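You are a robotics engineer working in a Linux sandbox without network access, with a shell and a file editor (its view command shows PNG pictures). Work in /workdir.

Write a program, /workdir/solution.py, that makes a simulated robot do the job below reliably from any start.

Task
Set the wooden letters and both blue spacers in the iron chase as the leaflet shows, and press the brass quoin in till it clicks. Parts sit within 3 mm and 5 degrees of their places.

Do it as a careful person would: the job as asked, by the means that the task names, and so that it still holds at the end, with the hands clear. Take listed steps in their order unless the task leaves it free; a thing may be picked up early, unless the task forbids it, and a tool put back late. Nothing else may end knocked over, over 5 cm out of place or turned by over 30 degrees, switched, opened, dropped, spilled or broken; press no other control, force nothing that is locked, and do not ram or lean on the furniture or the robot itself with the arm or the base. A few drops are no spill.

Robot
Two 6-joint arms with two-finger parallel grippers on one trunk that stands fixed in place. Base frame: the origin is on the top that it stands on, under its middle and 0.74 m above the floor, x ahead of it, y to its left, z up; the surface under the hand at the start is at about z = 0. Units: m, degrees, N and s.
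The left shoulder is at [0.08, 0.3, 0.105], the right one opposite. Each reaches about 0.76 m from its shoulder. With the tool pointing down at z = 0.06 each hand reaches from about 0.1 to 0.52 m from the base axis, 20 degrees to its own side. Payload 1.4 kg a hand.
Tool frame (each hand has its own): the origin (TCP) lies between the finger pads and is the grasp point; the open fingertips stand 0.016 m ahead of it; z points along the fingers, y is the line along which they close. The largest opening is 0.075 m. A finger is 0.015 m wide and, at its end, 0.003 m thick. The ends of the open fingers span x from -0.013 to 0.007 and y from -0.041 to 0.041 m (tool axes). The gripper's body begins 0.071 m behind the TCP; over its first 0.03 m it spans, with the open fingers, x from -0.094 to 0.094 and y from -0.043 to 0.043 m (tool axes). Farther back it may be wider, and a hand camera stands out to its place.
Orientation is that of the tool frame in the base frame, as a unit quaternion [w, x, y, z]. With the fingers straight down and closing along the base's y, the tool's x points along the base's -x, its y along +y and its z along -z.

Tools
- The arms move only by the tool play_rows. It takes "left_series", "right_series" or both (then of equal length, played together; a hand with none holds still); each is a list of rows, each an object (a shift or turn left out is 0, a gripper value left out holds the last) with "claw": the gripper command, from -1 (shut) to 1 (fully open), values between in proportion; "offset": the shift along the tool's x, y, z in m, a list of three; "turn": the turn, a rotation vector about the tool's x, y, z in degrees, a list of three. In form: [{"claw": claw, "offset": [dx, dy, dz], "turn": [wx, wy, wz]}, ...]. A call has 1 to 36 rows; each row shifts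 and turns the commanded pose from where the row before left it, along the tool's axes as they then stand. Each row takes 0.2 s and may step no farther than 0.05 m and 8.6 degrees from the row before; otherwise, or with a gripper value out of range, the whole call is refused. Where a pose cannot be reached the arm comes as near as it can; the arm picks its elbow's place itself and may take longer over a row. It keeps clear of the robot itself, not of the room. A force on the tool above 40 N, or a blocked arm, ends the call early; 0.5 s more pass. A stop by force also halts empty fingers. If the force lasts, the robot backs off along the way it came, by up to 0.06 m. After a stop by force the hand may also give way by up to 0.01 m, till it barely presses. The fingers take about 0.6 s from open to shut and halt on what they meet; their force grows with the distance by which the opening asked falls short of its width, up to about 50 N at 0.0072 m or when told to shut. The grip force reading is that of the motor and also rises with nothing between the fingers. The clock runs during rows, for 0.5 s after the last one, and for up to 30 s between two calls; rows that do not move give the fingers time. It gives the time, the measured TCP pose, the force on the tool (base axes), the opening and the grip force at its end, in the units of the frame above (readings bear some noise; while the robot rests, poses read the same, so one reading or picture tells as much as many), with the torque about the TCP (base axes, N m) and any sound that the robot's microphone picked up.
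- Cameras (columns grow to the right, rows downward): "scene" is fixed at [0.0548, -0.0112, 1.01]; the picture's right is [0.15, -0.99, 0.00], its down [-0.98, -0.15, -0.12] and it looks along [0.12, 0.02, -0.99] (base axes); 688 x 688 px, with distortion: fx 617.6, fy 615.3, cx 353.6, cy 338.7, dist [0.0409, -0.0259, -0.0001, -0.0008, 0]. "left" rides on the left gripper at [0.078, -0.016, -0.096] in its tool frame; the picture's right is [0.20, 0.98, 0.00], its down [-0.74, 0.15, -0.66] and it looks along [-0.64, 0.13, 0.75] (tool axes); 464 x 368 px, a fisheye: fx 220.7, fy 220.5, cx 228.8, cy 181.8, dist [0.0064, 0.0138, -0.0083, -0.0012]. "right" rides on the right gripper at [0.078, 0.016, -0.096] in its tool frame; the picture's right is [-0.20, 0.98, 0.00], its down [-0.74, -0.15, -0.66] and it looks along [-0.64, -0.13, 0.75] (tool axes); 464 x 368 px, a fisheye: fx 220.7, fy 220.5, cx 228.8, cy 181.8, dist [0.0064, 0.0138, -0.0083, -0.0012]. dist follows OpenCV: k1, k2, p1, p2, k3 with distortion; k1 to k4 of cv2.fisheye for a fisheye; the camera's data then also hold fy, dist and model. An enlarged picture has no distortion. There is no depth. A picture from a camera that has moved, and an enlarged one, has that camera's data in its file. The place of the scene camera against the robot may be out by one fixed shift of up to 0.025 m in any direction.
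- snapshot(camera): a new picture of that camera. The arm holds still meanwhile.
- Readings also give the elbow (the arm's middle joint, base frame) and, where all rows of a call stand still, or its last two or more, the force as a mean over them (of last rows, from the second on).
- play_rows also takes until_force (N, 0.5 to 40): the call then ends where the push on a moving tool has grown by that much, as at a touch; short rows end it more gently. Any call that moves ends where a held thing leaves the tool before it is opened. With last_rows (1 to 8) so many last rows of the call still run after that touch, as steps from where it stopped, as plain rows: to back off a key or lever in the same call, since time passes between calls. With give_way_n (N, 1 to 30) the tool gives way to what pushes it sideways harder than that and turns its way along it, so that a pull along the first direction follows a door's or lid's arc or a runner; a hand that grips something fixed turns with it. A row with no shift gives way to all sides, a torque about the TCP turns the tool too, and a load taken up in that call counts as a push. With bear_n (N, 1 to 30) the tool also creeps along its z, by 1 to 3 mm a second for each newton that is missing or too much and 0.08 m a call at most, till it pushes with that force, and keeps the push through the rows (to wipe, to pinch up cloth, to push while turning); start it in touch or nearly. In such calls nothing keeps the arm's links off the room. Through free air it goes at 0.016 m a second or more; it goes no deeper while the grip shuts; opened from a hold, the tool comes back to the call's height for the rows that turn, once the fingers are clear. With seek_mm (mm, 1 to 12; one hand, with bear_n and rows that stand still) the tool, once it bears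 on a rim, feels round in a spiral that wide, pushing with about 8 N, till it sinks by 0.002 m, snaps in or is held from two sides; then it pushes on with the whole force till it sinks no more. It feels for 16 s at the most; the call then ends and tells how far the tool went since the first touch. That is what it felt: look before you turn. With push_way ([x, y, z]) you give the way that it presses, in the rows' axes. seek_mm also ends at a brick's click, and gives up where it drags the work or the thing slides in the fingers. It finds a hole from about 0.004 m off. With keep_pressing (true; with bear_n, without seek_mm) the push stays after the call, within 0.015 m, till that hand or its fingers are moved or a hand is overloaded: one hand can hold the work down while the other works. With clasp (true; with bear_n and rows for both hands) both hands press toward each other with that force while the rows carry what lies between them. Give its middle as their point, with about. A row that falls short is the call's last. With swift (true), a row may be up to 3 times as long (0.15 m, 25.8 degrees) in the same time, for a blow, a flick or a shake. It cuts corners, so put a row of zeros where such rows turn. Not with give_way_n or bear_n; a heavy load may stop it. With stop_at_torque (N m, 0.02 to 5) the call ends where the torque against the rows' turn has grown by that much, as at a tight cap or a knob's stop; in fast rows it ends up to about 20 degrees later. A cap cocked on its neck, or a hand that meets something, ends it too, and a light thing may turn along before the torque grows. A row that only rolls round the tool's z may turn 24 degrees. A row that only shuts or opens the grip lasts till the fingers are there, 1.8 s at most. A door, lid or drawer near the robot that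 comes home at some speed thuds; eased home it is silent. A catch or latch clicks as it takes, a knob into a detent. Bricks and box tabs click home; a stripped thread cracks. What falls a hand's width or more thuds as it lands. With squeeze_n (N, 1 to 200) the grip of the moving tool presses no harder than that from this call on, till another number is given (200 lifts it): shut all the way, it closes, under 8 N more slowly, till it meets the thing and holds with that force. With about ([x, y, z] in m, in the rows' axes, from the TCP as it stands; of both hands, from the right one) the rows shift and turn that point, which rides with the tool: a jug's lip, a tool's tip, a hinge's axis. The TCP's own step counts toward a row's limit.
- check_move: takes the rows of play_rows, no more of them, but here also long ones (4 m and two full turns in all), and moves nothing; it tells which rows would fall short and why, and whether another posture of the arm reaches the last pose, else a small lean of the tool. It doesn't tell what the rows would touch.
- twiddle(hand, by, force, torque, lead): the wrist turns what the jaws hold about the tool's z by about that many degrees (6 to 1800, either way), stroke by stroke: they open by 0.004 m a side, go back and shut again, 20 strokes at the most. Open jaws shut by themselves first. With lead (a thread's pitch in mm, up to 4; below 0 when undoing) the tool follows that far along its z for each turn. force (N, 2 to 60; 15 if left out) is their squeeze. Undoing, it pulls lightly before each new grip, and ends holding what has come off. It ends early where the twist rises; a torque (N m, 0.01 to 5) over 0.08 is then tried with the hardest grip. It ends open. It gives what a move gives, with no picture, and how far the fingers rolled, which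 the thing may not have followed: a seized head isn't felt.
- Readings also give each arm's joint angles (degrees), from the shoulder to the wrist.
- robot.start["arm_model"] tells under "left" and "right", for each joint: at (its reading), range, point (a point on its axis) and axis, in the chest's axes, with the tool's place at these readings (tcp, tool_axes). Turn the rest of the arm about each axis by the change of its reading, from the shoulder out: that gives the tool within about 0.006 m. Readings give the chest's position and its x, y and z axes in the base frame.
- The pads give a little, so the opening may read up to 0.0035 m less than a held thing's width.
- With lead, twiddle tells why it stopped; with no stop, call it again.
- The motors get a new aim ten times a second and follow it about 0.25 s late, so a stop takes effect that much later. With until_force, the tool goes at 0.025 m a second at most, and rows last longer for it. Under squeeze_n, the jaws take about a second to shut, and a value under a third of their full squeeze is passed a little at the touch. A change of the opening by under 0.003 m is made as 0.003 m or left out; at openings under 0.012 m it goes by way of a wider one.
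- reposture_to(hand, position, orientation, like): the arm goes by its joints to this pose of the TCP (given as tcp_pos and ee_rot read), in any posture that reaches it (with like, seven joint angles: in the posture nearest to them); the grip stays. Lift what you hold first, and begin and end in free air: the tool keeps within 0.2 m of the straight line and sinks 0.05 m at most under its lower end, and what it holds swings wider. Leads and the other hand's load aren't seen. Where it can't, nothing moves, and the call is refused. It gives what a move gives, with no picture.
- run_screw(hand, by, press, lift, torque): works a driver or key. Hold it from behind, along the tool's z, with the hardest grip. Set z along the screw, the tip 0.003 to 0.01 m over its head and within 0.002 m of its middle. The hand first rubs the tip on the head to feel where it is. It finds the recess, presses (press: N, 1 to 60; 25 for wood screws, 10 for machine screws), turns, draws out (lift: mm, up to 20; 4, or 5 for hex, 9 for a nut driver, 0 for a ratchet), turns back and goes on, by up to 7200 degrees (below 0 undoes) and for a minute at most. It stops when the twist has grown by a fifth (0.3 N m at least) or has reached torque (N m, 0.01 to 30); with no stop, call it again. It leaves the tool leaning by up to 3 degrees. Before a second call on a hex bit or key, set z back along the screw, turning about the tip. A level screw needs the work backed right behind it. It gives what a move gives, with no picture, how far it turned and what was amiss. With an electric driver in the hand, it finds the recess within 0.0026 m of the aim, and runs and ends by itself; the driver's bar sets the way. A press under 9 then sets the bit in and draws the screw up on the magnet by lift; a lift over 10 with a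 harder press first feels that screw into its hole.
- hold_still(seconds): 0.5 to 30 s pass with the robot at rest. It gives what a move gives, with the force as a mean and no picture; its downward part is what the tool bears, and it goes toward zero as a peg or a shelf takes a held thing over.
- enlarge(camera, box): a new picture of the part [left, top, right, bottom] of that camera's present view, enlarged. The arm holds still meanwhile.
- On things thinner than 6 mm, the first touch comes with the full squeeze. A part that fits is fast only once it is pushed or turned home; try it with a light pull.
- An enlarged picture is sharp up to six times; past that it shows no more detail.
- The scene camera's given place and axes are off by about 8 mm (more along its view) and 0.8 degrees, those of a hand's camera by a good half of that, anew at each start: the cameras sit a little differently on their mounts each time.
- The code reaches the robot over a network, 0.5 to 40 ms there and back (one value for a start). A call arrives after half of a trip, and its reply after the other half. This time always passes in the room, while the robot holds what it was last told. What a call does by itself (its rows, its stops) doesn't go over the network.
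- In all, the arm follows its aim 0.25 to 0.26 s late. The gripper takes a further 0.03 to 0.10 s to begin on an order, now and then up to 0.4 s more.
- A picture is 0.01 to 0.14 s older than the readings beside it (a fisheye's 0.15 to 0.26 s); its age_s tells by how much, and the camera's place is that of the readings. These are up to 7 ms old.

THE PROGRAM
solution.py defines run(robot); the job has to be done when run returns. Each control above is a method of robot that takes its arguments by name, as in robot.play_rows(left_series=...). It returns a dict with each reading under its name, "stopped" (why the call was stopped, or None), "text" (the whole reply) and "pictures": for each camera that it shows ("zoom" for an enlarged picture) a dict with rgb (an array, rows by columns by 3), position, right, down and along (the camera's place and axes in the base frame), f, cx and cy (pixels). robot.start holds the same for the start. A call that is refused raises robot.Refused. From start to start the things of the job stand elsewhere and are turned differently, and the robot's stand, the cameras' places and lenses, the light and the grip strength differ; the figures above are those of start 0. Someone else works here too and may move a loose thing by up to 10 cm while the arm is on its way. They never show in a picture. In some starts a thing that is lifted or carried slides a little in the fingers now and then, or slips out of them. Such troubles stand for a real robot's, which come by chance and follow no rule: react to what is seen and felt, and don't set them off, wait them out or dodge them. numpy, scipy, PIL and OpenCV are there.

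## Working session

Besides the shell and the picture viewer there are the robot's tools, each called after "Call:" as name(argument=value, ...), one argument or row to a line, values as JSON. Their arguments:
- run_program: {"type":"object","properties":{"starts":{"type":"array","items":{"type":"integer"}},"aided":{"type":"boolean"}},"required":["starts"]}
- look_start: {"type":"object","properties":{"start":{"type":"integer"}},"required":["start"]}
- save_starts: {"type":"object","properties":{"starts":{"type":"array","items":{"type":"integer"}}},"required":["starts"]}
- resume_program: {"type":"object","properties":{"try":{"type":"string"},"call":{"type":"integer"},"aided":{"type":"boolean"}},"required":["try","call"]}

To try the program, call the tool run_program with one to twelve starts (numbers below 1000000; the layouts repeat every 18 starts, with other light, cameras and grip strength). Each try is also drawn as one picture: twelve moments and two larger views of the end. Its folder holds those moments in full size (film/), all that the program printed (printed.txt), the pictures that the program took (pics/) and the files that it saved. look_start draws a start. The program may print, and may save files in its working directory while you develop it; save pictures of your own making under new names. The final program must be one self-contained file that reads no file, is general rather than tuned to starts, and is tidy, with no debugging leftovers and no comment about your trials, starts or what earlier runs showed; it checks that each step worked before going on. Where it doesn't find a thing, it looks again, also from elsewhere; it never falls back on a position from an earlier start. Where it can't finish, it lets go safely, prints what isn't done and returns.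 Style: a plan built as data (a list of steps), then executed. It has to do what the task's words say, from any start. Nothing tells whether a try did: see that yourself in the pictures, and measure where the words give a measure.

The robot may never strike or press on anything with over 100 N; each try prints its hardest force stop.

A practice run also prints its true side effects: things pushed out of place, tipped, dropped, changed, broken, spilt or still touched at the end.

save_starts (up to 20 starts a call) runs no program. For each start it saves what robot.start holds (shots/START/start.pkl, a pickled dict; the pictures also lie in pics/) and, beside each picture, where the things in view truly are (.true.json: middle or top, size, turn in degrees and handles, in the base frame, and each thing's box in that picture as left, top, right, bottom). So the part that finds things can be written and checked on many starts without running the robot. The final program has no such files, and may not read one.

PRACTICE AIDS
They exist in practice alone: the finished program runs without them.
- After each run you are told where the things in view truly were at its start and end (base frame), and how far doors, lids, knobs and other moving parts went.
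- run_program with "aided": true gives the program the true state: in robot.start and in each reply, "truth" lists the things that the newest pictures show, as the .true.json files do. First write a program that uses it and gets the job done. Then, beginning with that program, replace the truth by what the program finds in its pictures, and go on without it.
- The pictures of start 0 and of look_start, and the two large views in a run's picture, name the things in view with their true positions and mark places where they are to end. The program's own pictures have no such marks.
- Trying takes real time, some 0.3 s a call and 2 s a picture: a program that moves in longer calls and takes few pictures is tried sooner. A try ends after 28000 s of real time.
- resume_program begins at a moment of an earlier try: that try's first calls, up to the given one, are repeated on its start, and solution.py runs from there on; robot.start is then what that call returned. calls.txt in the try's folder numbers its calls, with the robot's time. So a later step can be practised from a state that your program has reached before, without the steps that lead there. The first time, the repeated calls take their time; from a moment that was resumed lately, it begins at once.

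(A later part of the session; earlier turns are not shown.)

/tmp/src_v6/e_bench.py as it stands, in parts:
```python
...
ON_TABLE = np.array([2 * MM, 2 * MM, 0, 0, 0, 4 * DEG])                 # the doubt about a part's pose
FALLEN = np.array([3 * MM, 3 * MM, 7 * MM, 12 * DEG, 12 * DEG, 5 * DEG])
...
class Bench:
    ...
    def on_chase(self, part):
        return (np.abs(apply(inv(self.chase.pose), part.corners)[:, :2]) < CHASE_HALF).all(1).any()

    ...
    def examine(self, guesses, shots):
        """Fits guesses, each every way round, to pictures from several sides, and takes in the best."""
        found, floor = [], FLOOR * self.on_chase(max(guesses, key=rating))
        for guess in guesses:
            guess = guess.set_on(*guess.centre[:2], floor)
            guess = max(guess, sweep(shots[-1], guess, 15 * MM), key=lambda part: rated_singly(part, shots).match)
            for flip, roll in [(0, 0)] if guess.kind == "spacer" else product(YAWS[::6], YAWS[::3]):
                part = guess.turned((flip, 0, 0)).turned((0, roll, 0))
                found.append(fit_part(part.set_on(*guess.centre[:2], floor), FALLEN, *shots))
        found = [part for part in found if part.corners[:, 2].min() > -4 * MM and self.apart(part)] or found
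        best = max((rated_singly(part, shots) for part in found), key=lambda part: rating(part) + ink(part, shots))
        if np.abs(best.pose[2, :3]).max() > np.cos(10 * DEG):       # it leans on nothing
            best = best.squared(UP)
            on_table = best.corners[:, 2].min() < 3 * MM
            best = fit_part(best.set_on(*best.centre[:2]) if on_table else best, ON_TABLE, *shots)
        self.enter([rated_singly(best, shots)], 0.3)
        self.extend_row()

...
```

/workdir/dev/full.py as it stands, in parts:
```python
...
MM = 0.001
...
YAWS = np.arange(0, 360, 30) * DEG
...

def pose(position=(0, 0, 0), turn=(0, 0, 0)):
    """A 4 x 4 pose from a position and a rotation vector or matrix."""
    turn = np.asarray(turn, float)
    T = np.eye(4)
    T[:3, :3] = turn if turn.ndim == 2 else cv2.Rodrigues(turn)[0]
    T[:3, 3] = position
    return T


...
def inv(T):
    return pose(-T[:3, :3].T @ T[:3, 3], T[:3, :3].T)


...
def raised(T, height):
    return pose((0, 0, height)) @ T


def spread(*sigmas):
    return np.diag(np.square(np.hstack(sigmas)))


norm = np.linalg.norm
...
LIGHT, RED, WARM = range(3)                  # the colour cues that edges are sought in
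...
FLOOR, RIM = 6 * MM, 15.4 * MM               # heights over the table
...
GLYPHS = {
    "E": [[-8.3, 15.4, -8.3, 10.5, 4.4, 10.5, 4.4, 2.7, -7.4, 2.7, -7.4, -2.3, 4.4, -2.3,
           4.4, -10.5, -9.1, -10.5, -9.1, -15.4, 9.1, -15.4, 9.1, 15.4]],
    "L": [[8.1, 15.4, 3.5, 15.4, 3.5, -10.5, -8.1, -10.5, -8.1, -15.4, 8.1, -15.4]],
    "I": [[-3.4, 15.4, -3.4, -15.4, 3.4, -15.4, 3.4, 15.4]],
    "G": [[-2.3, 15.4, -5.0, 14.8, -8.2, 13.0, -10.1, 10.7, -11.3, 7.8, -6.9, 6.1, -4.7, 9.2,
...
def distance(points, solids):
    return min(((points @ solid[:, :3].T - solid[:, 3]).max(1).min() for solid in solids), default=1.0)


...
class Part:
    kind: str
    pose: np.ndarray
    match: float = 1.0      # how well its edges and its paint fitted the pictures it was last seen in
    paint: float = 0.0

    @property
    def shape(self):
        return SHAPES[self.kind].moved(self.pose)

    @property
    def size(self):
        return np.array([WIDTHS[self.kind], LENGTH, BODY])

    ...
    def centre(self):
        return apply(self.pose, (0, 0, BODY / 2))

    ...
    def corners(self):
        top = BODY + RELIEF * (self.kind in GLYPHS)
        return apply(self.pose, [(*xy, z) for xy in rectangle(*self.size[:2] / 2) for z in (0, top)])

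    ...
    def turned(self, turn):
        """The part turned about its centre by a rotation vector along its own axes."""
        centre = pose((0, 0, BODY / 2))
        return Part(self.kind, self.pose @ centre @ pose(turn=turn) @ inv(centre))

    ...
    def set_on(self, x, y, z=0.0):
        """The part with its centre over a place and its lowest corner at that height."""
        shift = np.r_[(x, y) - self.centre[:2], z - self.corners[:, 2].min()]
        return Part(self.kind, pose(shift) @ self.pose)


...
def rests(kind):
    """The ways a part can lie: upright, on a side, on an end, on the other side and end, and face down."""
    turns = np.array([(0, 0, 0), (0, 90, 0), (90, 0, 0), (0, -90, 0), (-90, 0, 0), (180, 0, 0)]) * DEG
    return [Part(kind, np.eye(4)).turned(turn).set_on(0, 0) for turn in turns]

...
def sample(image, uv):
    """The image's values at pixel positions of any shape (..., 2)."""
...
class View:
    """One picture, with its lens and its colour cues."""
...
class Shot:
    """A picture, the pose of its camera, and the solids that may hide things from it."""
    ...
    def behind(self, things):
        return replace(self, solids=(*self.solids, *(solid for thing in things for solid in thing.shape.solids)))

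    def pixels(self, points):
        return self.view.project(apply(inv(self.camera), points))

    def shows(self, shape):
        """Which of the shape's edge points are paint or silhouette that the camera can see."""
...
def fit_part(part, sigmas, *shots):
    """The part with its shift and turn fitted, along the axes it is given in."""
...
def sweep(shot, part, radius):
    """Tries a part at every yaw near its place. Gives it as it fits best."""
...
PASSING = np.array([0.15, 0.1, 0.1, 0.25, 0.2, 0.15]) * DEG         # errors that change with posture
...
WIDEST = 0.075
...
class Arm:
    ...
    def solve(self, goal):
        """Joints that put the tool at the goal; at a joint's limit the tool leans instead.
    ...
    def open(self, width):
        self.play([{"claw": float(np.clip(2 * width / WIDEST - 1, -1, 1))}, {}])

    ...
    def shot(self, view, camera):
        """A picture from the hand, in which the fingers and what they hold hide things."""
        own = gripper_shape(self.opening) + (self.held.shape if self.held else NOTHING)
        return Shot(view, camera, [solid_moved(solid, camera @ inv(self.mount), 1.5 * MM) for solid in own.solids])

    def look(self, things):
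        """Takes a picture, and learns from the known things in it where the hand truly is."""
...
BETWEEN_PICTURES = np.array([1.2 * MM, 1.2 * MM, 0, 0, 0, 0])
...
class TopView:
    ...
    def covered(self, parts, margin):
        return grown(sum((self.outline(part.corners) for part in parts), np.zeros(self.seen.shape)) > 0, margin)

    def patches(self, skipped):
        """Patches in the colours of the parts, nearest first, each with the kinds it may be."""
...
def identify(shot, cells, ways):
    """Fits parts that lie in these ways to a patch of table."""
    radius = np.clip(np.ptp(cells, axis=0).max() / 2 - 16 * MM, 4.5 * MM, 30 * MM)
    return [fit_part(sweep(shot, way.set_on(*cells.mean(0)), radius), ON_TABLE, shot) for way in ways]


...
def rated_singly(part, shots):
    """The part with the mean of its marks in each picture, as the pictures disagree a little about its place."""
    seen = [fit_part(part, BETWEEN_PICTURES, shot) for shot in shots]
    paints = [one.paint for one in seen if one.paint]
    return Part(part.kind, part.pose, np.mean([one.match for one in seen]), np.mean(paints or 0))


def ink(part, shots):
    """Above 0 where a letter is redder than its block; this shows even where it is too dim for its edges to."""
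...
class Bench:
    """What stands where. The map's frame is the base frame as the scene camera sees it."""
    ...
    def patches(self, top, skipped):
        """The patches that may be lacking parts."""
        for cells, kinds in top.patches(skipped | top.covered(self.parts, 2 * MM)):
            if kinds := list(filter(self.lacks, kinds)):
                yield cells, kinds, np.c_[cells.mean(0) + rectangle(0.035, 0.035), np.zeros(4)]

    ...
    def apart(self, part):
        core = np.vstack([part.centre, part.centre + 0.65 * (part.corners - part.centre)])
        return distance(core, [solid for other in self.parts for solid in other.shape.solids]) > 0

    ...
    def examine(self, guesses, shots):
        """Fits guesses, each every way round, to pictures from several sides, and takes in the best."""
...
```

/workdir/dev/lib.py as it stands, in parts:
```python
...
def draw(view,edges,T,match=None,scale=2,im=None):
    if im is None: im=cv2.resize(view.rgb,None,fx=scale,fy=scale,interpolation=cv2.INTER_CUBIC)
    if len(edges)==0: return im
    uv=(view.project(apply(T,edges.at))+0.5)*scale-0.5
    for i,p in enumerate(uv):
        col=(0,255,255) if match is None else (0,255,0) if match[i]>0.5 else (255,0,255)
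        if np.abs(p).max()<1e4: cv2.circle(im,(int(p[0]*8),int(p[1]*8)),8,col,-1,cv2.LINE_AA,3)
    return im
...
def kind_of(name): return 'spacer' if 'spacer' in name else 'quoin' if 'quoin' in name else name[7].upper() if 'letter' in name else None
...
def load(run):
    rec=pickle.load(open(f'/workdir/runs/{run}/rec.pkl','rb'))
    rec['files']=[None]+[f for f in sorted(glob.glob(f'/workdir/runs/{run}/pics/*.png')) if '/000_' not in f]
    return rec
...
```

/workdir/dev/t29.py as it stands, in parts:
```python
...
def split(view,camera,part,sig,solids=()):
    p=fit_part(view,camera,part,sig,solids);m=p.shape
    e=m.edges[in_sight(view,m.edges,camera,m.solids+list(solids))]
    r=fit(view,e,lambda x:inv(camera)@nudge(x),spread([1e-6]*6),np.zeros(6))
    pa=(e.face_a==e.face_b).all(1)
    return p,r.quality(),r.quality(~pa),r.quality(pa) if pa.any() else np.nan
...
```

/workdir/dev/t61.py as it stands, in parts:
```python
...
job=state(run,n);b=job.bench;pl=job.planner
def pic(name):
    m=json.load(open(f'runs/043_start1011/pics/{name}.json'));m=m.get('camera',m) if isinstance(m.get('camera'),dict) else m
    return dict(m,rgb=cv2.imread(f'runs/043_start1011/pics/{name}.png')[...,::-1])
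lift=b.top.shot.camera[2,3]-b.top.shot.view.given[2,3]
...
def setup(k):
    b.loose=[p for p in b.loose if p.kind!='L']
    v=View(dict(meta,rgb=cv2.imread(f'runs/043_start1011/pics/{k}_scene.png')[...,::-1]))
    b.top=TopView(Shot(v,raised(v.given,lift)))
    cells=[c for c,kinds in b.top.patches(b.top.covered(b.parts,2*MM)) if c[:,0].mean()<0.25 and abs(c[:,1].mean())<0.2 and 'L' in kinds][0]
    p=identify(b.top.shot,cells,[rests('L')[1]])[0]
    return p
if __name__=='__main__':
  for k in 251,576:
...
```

View /workdir/pics/a.png

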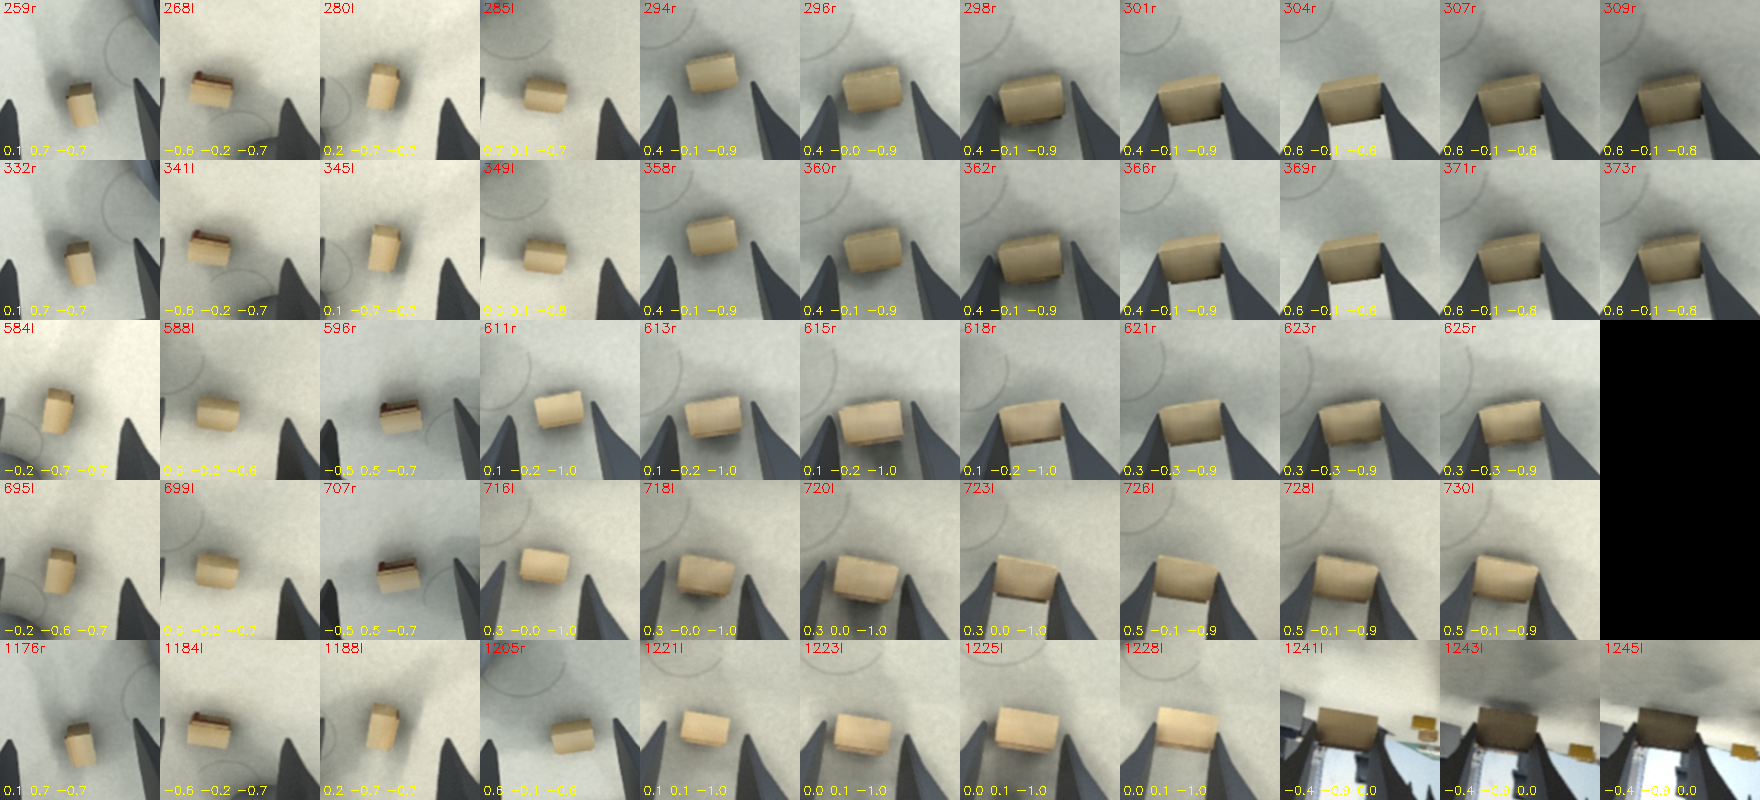

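```bash
cd /workdir && cat dev/t54.py | head -60; cat dev/t55.py | head -40; cat > dev/t62.py <<'EOF'
src=open('/workdir/dev/t61.py').read().split("if __name__")[0];exec(src)
fs=sorted(glob.glob('runs/043_start1011/pics/*.png'),key=lambda f:int(f.split('/')[-1].split('_')[0]))
names=[f.split('/')[-1][:-4] for f in fs]
rec=load(run)
arms={a.side:a for a in job.arms}
for a in job.arms:
    l=[l for l in rec['looks'] if l['side']==a.side and l['n']<=n][-1];a.cov0=l['cov0'];a.e0=a.errors.copy();a.meta=l['meta']
    a.mount0=inv(a.read)@View(job.robot.start['pictures'][a.side]).given
def pic2(name,meta):
    m=json.load(open(f'runs/043_start1011/pics/{name}.json'))
    return dict(meta,**{k:m[k] for k in('position','right','down','along','f','cx','cy')},rgb=cv2.imread(f'runs/043_start1011/pics/{name}.png')[...,::-1])
class R:
    def snapshot(s,camera):return {'pictures':{camera:s.p}}
exams=[]
for k in [x for x in names if x.endswith('scene') and 160<int(x.split('_')[0])<1200]:
    i=names.index(k);setup(k.split('_')[0])
    z=View(pic2(names[i+3],rec['zooms'][-1]['meta']));zs=Shot(z,raised(z.given,lift)).behind(b.things)
    cells=[c for c,kinds in b.top.patches(b.top.covered(b.parts,2*MM)) if c[:,0].mean()<0.25 and abs(c[:,1].mean())<0.2 and 'L' in kinds][0]
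    guesses=identify(zs,cells,rests('L')[:3]);shots=[zs]
    for nm in names[i+4:i+7+(k.split('_')[0] in('166','251','324','388','460','511','1168'))]:
        a=arms[nm.split('_')[1]];a.robot=R();a.robot.p=pic2(nm,a.meta);a.opening=WIDEST
        a.errors=np.zeros(21);a.links=a.solve(View(a.robot.p).given@inv(a.mount0))[0];a.errors=a.e0.copy();a.cov=a.cov0+spread(np.zeros(3),np.zeros(3),[3*MM]*3,np.zeros(6),PASSING*3)
        shots.append(a.look(b.things).behind(b.things))
    exams.append((k,guesses,shots))
pickle.dump([(k,[(g.kind,g.pose,g.match,g.paint) for g in gs],[(s.view.picture,s.camera,s.solids) for s in ss]) for k,gs,ss in exams],open('/tmp/ex1011.pkl','wb'))
EOF
python3 dev/t62.py; cat > dev/t63.py <<'EOF'
exec(open('/workdir/dev/t61.py').read().split("if __name__")[0])
for k,gs,ss in pickle.load(open('/tmp/ex1011.pkl','rb')):
    b.loose=[p for p in b.loose if p.kind!='L'];t=time.time()
    b.examine([Part(*g) for g in gs],[Shot(View(p),c,s) for p,c,s in ss])
    print(k,[(round(float(p.match),2),round(float(p.paint),2),(p.centre*1000).round(),'up',p.pose[2,:3].round(2),'face',p.pose[:3,2].round(1)) for p in b.loose if p.kind=='L'],round(time.time()-t))
EOF
python3 dev/t63.py
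```

```text
# regression of examine: t54.py OUT [half]
exec(open('dev/lib.py').read())
import os
out={}
runs=sorted(d.split('/')[-2] for d in glob.glob('runs/0*/rec.pkl') if 'EXAMINE' in open(d[:-7]+'dbg.txt').read())
for run in runs[int(sys.argv[2])::2]:
  rec=load(run)
  for i,e in enumerate(rec.get('exams',[])):
    if run.startswith('039_start1') and i>5 or run.endswith('102') and i>1: continue
    try:shots=[Shot(View(p),c,s) for p,c,s in e['shots']]
    except Exception as x: print(run,'old');break
    G=[Part(*g) for g in e['guesses']]
    b=Bench(None);b.chase=Part('chase',e['chase']);b.extend_row=lambda:0
    b.loose=[Part(*t) for t in [l for l in rec['looks'] if l['n']<=e['n']][-1]['things'][1:]];n=len(b.loose)
    t0=time.process_time();b.examine(G,shots);dt=time.process_time()-t0
    g=b.loose[n] if len(b.loose)>n else None
    ts=[t for t in e['truth'] if kind_of(t['name']) in [x.kind for x in G]]
    tr=min(ts or [None],key=lambda t:t and norm(G[0].centre-e['shift']-t['centre']))
    out[run,i]=dict(g=g and (g.kind,g.pose,g.match,g.paint),tr=tr,err=g and tr and (g.middle-e['shift']-tr['centre'])*1000,dt=dt)
pickle.dump(out,open(f'/tmp/{sys.argv[1]}{sys.argv[2]}.pkl','wb'))
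exec(open('dev/lib.py').read())
L=lambda n:pickle.load(open(f'/tmp/{n}0.pkl','rb'))|pickle.load(open(f'/tmp/{n}1.pkl','rb'))
A,B=L(sys.argv[1]),L(sys.argv[2])
def ok(r):
    if not r['g']:return 'none'
    if not r['tr']:return '?'
    tilt=np.degrees(np.arccos(np.clip(r['g'][1][2,2],-1,1)));tt=r['tr']['tilt']
    if r['g'][0]=='spacer': tilt,tt=min(tilt,180-tilt),min(tt,180-tt)
    return 'ok' if kind_of(r['tr']['name'])==r['g'][0] and abs(tilt-tt)<12 and norm(r['err'][:2])<6 else 'BAD'
def desc(r):
    g=r['g'];return f"{ok(r)} "+(f"{g[0]} {g[1][:3,2].round(1)} m{g[2]:.2f} p{g[3]:.2f} e{None if r['err'] is None else r['err'].round()}" if g else '')
from collections import Counter
print(Counter(map(ok,A.values())),Counter(map(ok,B.values())),np.mean([r['dt'] for r in A.values()]),np.mean([r['dt'] for r in B.values()]),max(r['dt'] for r in B.values()))
for k in sorted(A):
    a,b=A[k],B[k]
    if ok(b)!='ok' or ok(a)!='ok' or (a['g'][0]!='spacer' and norm(a['g'][1][:3,2]-b['g'][1][:3,2])>0.5): print(f'{k[0]}:{k[1]}',a['tr'] and a['tr']['tilt'],'|',desc(a),'|',desc(b))
166_scene [(0.59, -0.33, array([189.,  58.,  10.]), 'up', array([1., 0., 0.]), 'face', array([0.9, 0.3, 0. ]))] 7
251_scene [(0.6, -0.18, array([87., 95., 10.]), 'up', array([1., 0., 0.]), 'face', array([1., 0., 0.]))] 8
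324_scene [(0.59, -0.26, array([88., 97., 10.]), 'up', array([ 1., -0.,  0.]), 'face', array([ 1., -0.,  0.]))] 8
388_scene [(0.66, -0.23, array([88., 95., 10.]), 'up', array([ 0.97,  0.  , -0.25]), 'face', array([ 1. , -0. , -0.3]))] 7
460_scene [(0.58, -0.23, array([87., 94., 10.]), 'up', array([1., 0., 0.]), 'face', array([ 1., -0.,  0.]))] 8
511_scene [(0.65, 0.02, array([157., 120.,  10.]), 'up', array([1., 0., 0.]), 'face', array([ 1., -0.,  0.]))] 8
576_scene [(0.61, -0.46, array([90., 84.,  9.]), 'up', array([0.97, 0.03, 0.26]), 'face', array([-0.8,  0.5,  0.3]))] 5
632_scene [(0.64, 0.08, array([89., 85., 10.]), 'up', array([ 1., -0.,  0.]), 'face', array([ 0.9, -0.5,  0. ]))] 5
687_scene [(0.66, 0.04, array([90., 82., 10.]), 'up', array([1., 0., 0.]), 'face', array([ 0.8, -0.5,  0. ]))] 5
737_scene [(0.65, 0.01, array([89., 81., 10.]), 'up', array([1., 0., 0.]), 'face', array([ 0.9, -0.5,  0. ]))] 5
787_scene [(0.65, 0.0, array([88., 80., 10.]), 'up', array([1., 0., 0.]), 'face', array([ 0.9, -0.5,  0. ]))] 5
837_scene [(0.6, -0.45, array([88., 80., 10.]), 'up', array([-1., -0.,  0.]), 'face', array([-0.9,  0.5,  0. ]))] 5
887_scene [(0.61, -0.45, array([87., 81., 10.]), 'up', array([-1.,  0., -0.]), 'face', array([-0.9,  0.5, -0. ]))] 6
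928_scene [(0.69, 0.0, array([121.,  60.,  10.]), 'up', array([1., 0., 0.]), 'face', array([-0.1, -1. ,  0. ]))] 6
1009_scene [(0.64, 0.08, array([97., 92., 10.]), 'up', array([ 1.,  0., -0.]), 'face', array([ 0.9, -0.5, -0. ]))] 6
1071_scene [(0.68, -0.17, array([100.,  89.,  10.]), 'up', array([ 0.97, -0.04, -0.25]), 'face', array([ 0.8, -0.5, -0.3]))] 6
1121_scene [(0.63, -0.08, array([101.,  89.,  10.]), 'up', array([ 1., -0., -0.]), 'face', array([ 0.9, -0.5, -0. ]))] 6
1168_scene [(0.65, -0.24, array([102.,  87.,  10.]), 'up', array([1., 0., 0.]), 'face', array([1., 0., 0.]))] 8
```

```bash
cd /workdir && (python3 dev/t54.py old 0 > /tmp/o0.txt 2>&1 & python3 dev/t54.py old 1 > /tmp/o1.txt 2>&1 & sleep 20)
python3 - <<'EOF'
p='/workdir/src/e_bench.py';s=open(p).read()
old='''        found, floor = [], FLOOR * self.on_chase(max(guesses, key=rating))
'''
new='''        found, likeliest = [], max(guesses, key=rating)
        floor = FLOOR * self.on_chase(likeliest)
        may_lean = distance(likeliest.corners, [solid for t in self.things for solid in t.shape.solids]) < 8 * MM
'''
assert old in s;s=s.replace(old,new)
old='''                part = guess.turned((flip, 0, 0)).turned((0, roll, 0))
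                found.append(fit_part(part.set_on(*guess.centre[:2], floor), FALLEN, *shots))
'''
new='''                part = guess.turned((flip, 0, 0)).turned((0, roll, 0)).set_on(*guess.centre[:2], floor)
                found.append(fit_part(part, FALLEN if may_lean else ON_TABLE, *shots))
'''
assert old in s;s=s.replace(old,new)
open(p,'w').write(s)
EOF
python3 dev/t63.py
```

```text
166_scene [(0.64, 0.0, array([190.,  58.,  13.]), 'up', array([ 0.,  0., -1.]), 'face', array([ 0., -0., -1.]))] 9
251_scene [(0.62, -0.18, array([87., 95., 10.]), 'up', array([ 1.,  0., -0.]), 'face', array([ 1.,  0., -0.]))] 9
324_scene [(0.64, 0.0, array([88., 97., 13.]), 'up', array([-0.,  0., -1.]), 'face', array([-0.,  0., -1.]))] 6
388_scene [(0.67, 0.0, array([87., 95., 13.]), 'up', array([ 0.,  0., -1.]), 'face', array([-0.,  0., -1.]))] 7
460_scene [(0.59, 0.0, array([86., 94., 13.]), 'up', array([ 0.,  0., -1.]), 'face', array([-0., -0., -1.]))] 8
511_scene [(0.65, 0.02, array([157., 120.,  10.]), 'up', array([ 1.,  0., -0.]), 'face', array([ 1., -0., -0.]))] 8
576_scene [(0.65, 0.04, array([90., 84., 10.]), 'up', array([ 1.,  0., -0.]), 'face', array([ 0.9, -0.5, -0. ]))] 6
632_scene [(0.64, 0.1, array([89., 85., 10.]), 'up', array([ 1.,  0., -0.]), 'face', array([ 0.9, -0.5, -0. ]))] 5
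687_scene [(0.59, 0.09, array([93., 80., 10.]), 'up', array([ 1.,  0., -0.]), 'face', array([ 0.8, -0.5, -0. ]))] 9
737_scene [(0.64, 0.03, array([89., 81., 10.]), 'up', array([ 1.,  0., -0.]), 'face', array([ 0.9, -0.5, -0. ]))] 8
787_scene [(0.65, -0.01, array([88., 80., 10.]), 'up', array([ 1.,  0., -0.]), 'face', array([ 0.9, -0.5, -0. ]))] 6
837_scene [(0.64, -0.04, array([89., 80., 10.]), 'up', array([ 1.,  0., -0.]), 'face', array([ 0.9, -0.5, -0. ]))] 8
887_scene [(0.67, 0.08, array([88., 80., 10.]), 'up', array([ 1.,  0., -0.]), 'face', array([ 0.9, -0.5, -0. ]))] 10
928_scene [(0.65, -0.12, array([121.,  60.,  10.]), 'up', array([ 1.,  0., -0.]), 'face', array([ 0.1,  1. , -0. ]))] 5
1009_scene [(0.64, 0.08, array([97., 92., 10.]), 'up', array([ 1.,  0., -0.]), 'face', array([ 0.9, -0.5, -0. ]))] 7
1071_scene [(0.63, -0.12, array([100.,  89.,  10.]), 'up', array([ 1.,  0., -0.]), 'face', array([ 0.8, -0.6, -0. ]))] 6
1121_scene [(0.63, -0.1, array([101.,  89.,  10.]), 'up', array([ 1.,  0., -0.]), 'face', array([ 0.9, -0.5, -0. ]))] 6
1168_scene [(0.66, -0.24, array([102.,  87.,  10.]), 'up', array([ 1.,  0., -0.]), 'face', array([ 1.,  0., -0.]))] 6
```

```bash
cd /workdir && cat > dev/t64.py <<'EOF'
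exec(open('/workdir/dev/t61.py').read().split("if __name__")[0])
rows=[]
for k,gs,ss in pickle.load(open('/tmp/ex1011.pkl','rb')):
    if k.split('_')[0] not in sys.argv[1:]:continue
    shots=[Shot(View(p),c,s) for p,c,s in ss];guess=Part(*gs[1]);out=[]
    guess=max(guess,sweep(shots[-1],guess,15*MM),key=lambda p:rated_singly(p,shots).match)
    for flip,roll in product(YAWS[::6],YAWS[::3]):
        p=fit_part(guess.turned((flip,0,0)).turned((0,roll,0)).set_on(*guess.centre[:2]),ON_TABLE,*shots);r=rated_singly(p,shots)
        one=[fit_part(p,BETWEEN_PICTURES,s) for s in shots]
        print(k,p.pose[2,:3].round(),p.pose[:3,2].round(1),'m %.2f p %.2f ink %.2f'%(r.match,r.paint,ink(p,shots)),[(round(float(o.match),2),round(float(o.paint),2)) for o in one])
        if p.pose[0,2]>0.7 and p.pose[2,0]>0.7 or k[:3]=='928' and p.pose[2,0]>0.7: out.append(one)
    for one in out:
        ims=[]
        for o,s in zip(one,shots):
            sc=8 if s.view.size[0]==464 else 2
            im=draw(s.view,o.shape.edges[s.shows(o.shape)],inv(s.camera),scale=sc);u,v=(s.pixels(o.centre[None])[0]*sc).astype(int)
            ims.append(np.pad(im,((200,200),(200,200),(0,0)))[v+30:v+370,u+30:u+370])
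        rows.append(np.hstack((ims+[ims[0]*0])[:5]))
cv2.imwrite('pics/a.png',np.vstack(rows)[...,::-1])
EOF
python3 dev/t64.py 324 928
```

```text
324_scene [-1.  0.  0.] [-1.  0.  0.] m 0.53 p -0.45 ink -0.19 [(0.39, 0.0), (0.76, 0.0), (0.52, 0.0), (0.52, 0.0), (0.48, -0.45)]
324_scene [-0.  0. -1.] [-0.  0. -1.] m 0.65 p 0.00 ink 0.00 [(0.47, 0.0), (0.59, 0.0), (0.89, 0.0), (0.5, 0.0), (0.81, 0.0)]
324_scene [ 1.  0. -0.] [ 1. -0. -0.] m 0.59 p -0.26 ink 0.09 [(0.39, 0.0), (0.74, 0.0), (0.52, -0.26), (0.51, 0.0), (0.78, 0.0)]
324_scene [0. 0. 1.] [ 0. -0.  1.] m 0.31 p -0.46 ink -0.17 [(0.18, -0.48), (0.43, -0.45), (0.3, -0.46), (0.23, -0.45), (0.4, -0.46)]
324_scene [-1.  0. -0.] [ 1. -0. -0.] m 0.55 p -0.40 ink -0.14 [(0.38, 0.0), (0.74, 0.0), (0.34, -0.4), (0.51, 0.0), (0.79, 0.0)]
324_scene [ 0.  0. -1.] [-0.  0. -1.] m 0.64 p 0.00 ink 0.00 [(0.47, 0.0), (0.59, 0.0), (0.9, 0.0), (0.5, 0.0), (0.77, 0.0)]
324_scene [ 1.  0. -0.] [-1.  0. -0.] m 0.52 p -0.45 ink -0.22 [(0.37, 0.0), (0.76, 0.0), (0.52, 0.0), (0.51, 0.0), (0.47, -0.45)]
324_scene [0. 0. 1.] [-0.  0.  1.] m 0.31 p -0.46 ink -0.17 [(0.18, -0.48), (0.42, -0.45), (0.3, -0.46), (0.23, -0.45), (0.4, -0.46)]
928_scene [-1.  0.  0.] [0.1 1.  0. ] m 0.62 p -0.36 ink -0.01 [(0.53, 0.0), (0.72, 0.0), (0.52, -0.36), (0.69, 0.0)]
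928_scene [-0.  0. -1.] [ 0.  0. -1.] m 0.57 p 0.00 ink 0.00 [(0.56, 0.0), (0.47, 0.0), (0.92, 0.0), (0.35, 0.0)]
928_scene [ 1.  0. -0.] [-0.1 -1.  -0. ] m 0.69 p 0.00 ink 0.00 [(0.53, 0.0), (0.74, 0.0), (0.8, 0.0), (0.69, 0.0)]
928_scene [0. 0. 1.] [-0. -0.  1.] m 0.38 p -0.46 ink -0.17 [(0.27, -0.48), (0.42, -0.45), (0.47, -0.46), (0.37, -0.45)]
928_scene [-1.  0. -0.] [-0.1 -1.  -0. ] m 0.68 p 0.00 ink 0.00 [(0.53, 0.0), (0.72, 0.0), (0.79, 0.0), (0.69, 0.0)]
928_scene [ 0.  0. -1.] [ 0.  0. -1.] m 0.58 p 0.00 ink 0.00 [(0.56, 0.0), (0.48, 0.0), (0.92, 0.0), (0.35, 0.0)]
928_scene [ 1.  0. -0.] [ 0.1  1.  -0. ] m 0.65 p -0.14 ink 0.40 [(0.53, 0.0), (0.72, 0.0), (0.65, -0.14), (0.69, 0.0)]
928_scene [0. 0. 1.] [0. 0. 1.] m 0.38 p -0.46 ink -0.18 [(0.27, -0.48), (0.42, -0.45), (0.47, -0.46), (0.36, -0.45)]
```

View /workdir/pics/a.png

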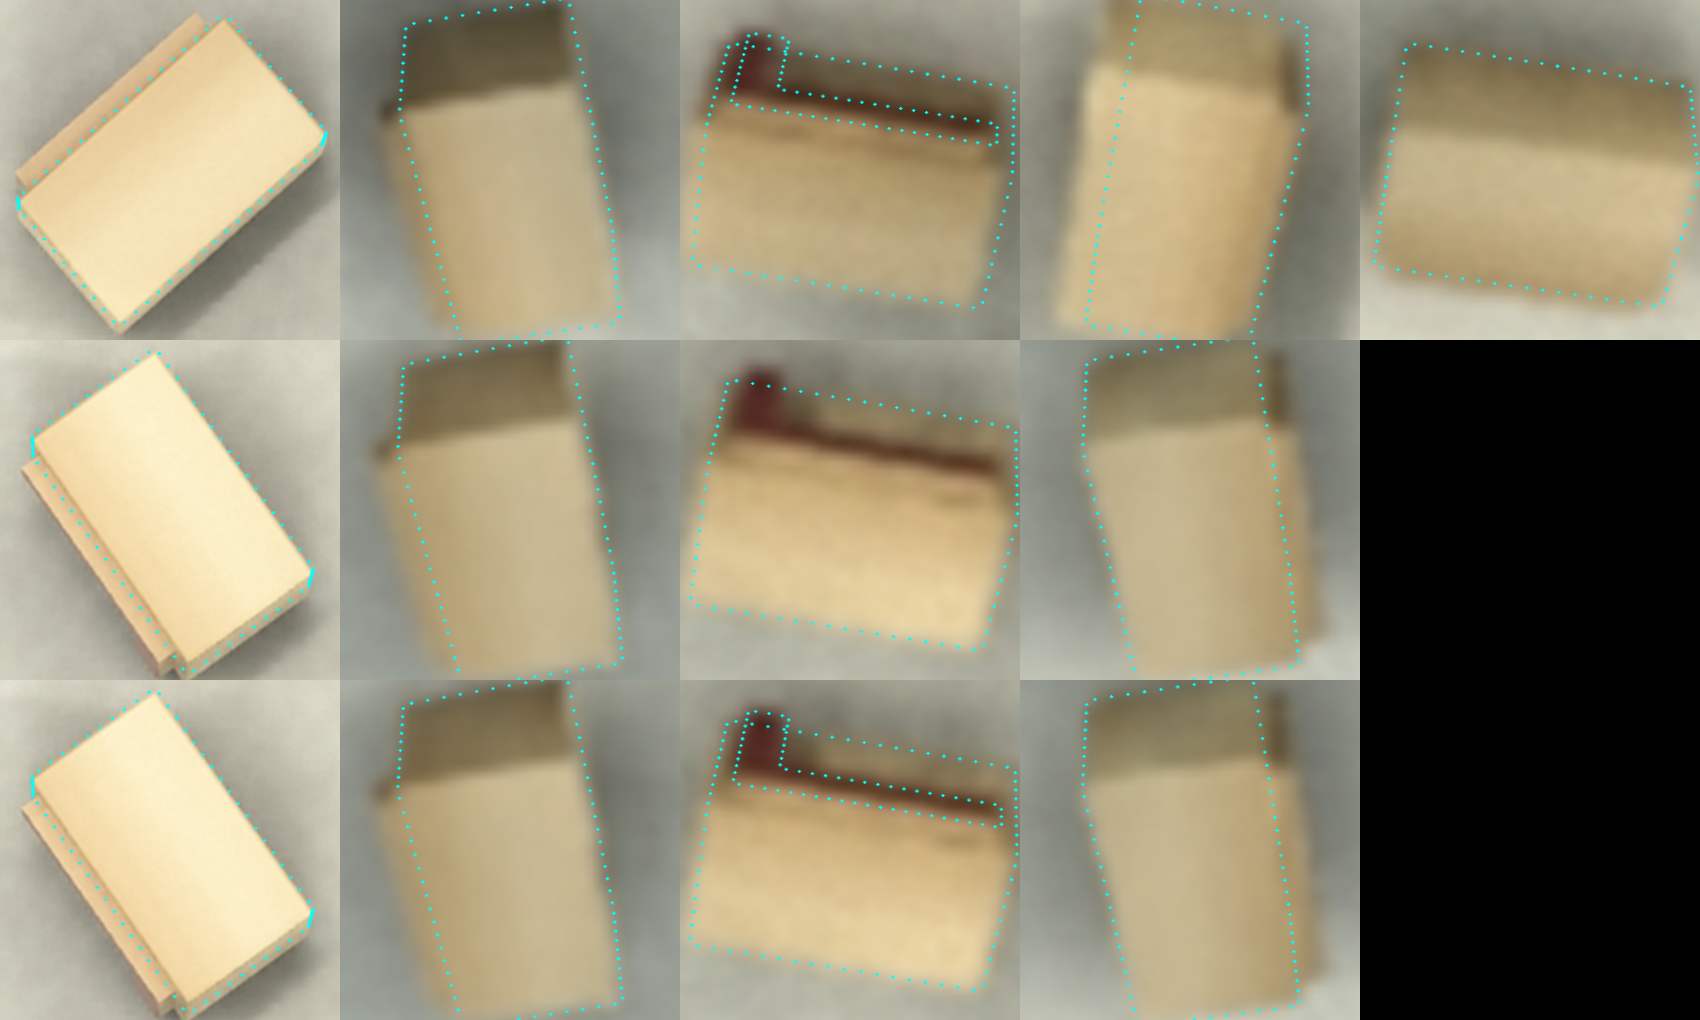

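```bash
cd /workdir && pkill -f t54.py; cat > dev/t65.py <<'EOF'
# dump candidate features of examine
exec(open('/workdir/dev/t61.py').read().split("if __name__")[0])
B0=b
def excess(part,shot):
    shape=part.shape;edges=shape.edges[shot.shows(shape)]
    if part.kind in GLYPHS and 10<edges.painted.sum()<len(edges)-5:
        red=sample(shot.view.cues,shot.pixels(edges.at-2*MM*edges.out))[:,RED]
        return red[edges.painted].mean()-np.median(red[~edges.painted])
    return np.nan
def cands(self,guesses,shots):
    found,likeliest=[],max(guesses,key=rating);floor=FLOOR*self.on_chase(likeliest)
    may_lean=distance(likeliest.corners,[s for t in self.things for s in t.shape.solids])<8*MM
    for guess in guesses:
        guess=guess.set_on(*guess.centre[:2],floor)
        guess=max(guess,sweep(shots[-1],guess,15*MM),key=lambda part:rated_singly(part,shots).match)
        for flip,roll in [(0,0)] if guess.kind=="spacer" else product(YAWS[::6],YAWS[::3]):
            part=guess.turned((flip,0,0)).turned((0,roll,0)).set_on(*guess.centre[:2],floor)
            found.append(fit_part(part,FALLEN if may_lean else ON_TABLE,*shots))
    found=[p for p in found if p.corners[:,2].min()>-4*MM and self.apart(p)] or found
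    out=[]
    for p in found:
        one=[fit_part(p,BETWEEN_PICTURES,s) for s in shots]
        out.append(dict(kind=p.kind,pose=p.pose,mid=p.middle,f=np.array([(o.match,o.paint,excess(p,s),excess(o,s)) for o,s in zip(one,shots)])))
    return out,may_lean
jobs=[]
runs=sorted(d.split('/')[-2] for d in glob.glob('runs/0*/rec.pkl') if 'EXAMINE' in open(d[:-7]+'dbg.txt').read())
out={};half=int(sys.argv[1]);cnt=0
for run in runs:
  rec=load(run)
  for i,e in enumerate(rec.get('exams',[])):
    if run.startswith('039_start1') and i>5 or run.endswith('102') and i>1: continue
    cnt+=1
    if cnt%2!=half:continue
    try:shots=[Shot(View(p),c,s) for p,c,s in e['shots']]
    except Exception as x: break
    G=[Part(*g) for g in e['guesses']]
    b=Bench(None);b.chase=Part('chase',e['chase'])
    b.loose=[Part(*t) for t in [l for l in rec['looks'] if l['n']<=e['n']][-1]['things'][1:]]
    ts=[t for t in e['truth'] if kind_of(t['name']) in [x.kind for x in G]]
    tr=min(ts or [None],key=lambda t:t and norm(G[0].centre-e['shift']-t['centre']))
    c,ml=cands(b,G,shots);out[run,i]=dict(c=c,lean=ml,tr=tr,shift=e['shift'])
for k,gs,ss in pickle.load(open('/tmp/ex1011.pkl','rb'))[half::2]:
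    c,ml=cands(B0,[Part(*g) for g in gs],[Shot(View(p),c,s) for p,c,s in ss]);out['1011',k]=dict(c=c,lean=ml,tr=None,face=(0,1,0) if k[:3]=='928' else (1,0,0))
pickle.dump(out,open(f'/tmp/cand{half}.pkl','wb'))
EOF
python3 dev/t65.py 0 2>&1 | tail -3 & python3 dev/t65.py 1 2>&1 | tail -3; wait; ls -la /tmp/cand*
```

```text
Still running in the background as job /tmp/bash_jobs.1000/814ce152b201 (pid 29231).
```

```bash
cd /workdir && cat /tmp/bash_jobs.1000/814ce152b201/stdout | tail -20; cat /tmp/bash_jobs.1000/814ce152b201/stderr | tail; ls -la /tmp/cand*.pkl; cat dev/t65.py; wc -l src/*.py
```

```text
-rw-r--r-- 1 agent agent 920161 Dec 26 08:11 /tmp/cand0.pkl
-rw-r--r-- 1 agent agent 901511 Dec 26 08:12 /tmp/cand1.pkl
-rw-r--r-- 1 agent agent 920161 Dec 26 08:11 /tmp/cand0.pkl
-rw-r--r-- 1 agent agent 901511 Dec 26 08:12 /tmp/cand1.pkl
# dump candidate features of examine
exec(open('/workdir/dev/t61.py').read().split("if __name__")[0])
B0=b
def excess(part,shot):
    shape=part.shape;edges=shape.edges[shot.shows(shape)]
    if part.kind in GLYPHS and 10<edges.painted.sum()<len(edges)-5:
        red=sample(shot.view.cues,shot.pixels(edges.at-2*MM*edges.out))[:,RED]
        return red[edges.painted].mean()-np.median(red[~edges.painted])
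    return np.nan
def cands(self,guesses,shots):
    found,likeliest=[],max(guesses,key=rating);floor=FLOOR*self.on_chase(likeliest)
    may_lean=distance(likeliest.corners,[s for t in self.things for s in t.shape.solids])<8*MM
    for guess in guesses:
        guess=guess.set_on(*guess.centre[:2],floor)
        guess=max(guess,sweep(shots[-1],guess,15*MM),key=lambda part:rated_singly(part,shots).match)
        for flip,roll in [(0,0)] if guess.kind=="spacer" else product(YAWS[::6],YAWS[::3]):
            part=guess.turned((flip,0,0)).turned((0,roll,0)).set_on(*guess.centre[:2],floor)
            found.append(fit_part(part,FALLEN if may_lean else ON_TABLE,*shots))
    found=[p for p in found if p.corners[:,2].min()>-4*MM and self.apart(p)] or found
    out=[]
    for p in found:
        one=[fit_part(p,BETWEEN_PICTURES,s) for s in shots]
        out.append(dict(kind=p.kind,pose=p.pose,mid=p.middle,f=np.array([(o.match,o.paint,excess(p,s),excess(o,s)) for o,s in zip(one,shots)])))
    return out,may_lean
jobs=[]
runs=sorted(d.split('/')[-2] for d in glob.glob('runs/0*/rec.pkl') if 'EXAMINE' in open(d[:-7]+'dbg.txt').read())
out={};half=int(sys.argv[1]);cnt=0
for run in runs:
  rec=load(run)
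  for i,e in enumerate(rec.get('exams',[])):
    if run.startswith('039_start1') and i>5 or run.endswith('102') and i>1: continue
    cnt+=1
    if cnt%2!=half:continue
    try:shots=[Shot(View(p),c,s) for p,c,s in e['shots']]
    except Exception as x: break
    G=[Part(*g) for g in e['guesses']]
    b=Bench(None);b.chase=Part('chase',e['chase'])
    b.loose=[Part(*t) for t in [l for l in rec['looks'] if l['n']<=e['n']][-1]['things'][1:]]
    ts=[t for t in e['truth'] if kind_of(t['name']) in [x.kind for x in G]]
    tr=min(ts or [None],key=lambda t:t and norm(G[0].centre-e['shift']-t['centre']))
    c,ml=cands(b,G,shots);out[run,i]=dict(c=c,lean=ml,tr=tr,shift=e['shift'])
for k,gs,ss in pickle.load(open('/tmp/ex1011.pkl','rb'))[half::2]:
    c,ml=cands(B0,[Part(*g) for g in gs],[Shot(View(p),c,s) for p,c,s in ss]);out['1011',k]=dict(c=c,lean=ml,tr=None,face=(0,1,0) if k[:3]=='928' else (1,0,0))
pickle.dump(out,open(f'/tmp/cand{half}.pkl','wb'))
   68 src/a_geometry.py
  256 src/b_shapes.py
  239 src/c_vision.py
  260 src/d_arm.py
  308 src/e_bench.py
  258 src/f_plan.py
  363 src/g_job.py
 1752 total
```

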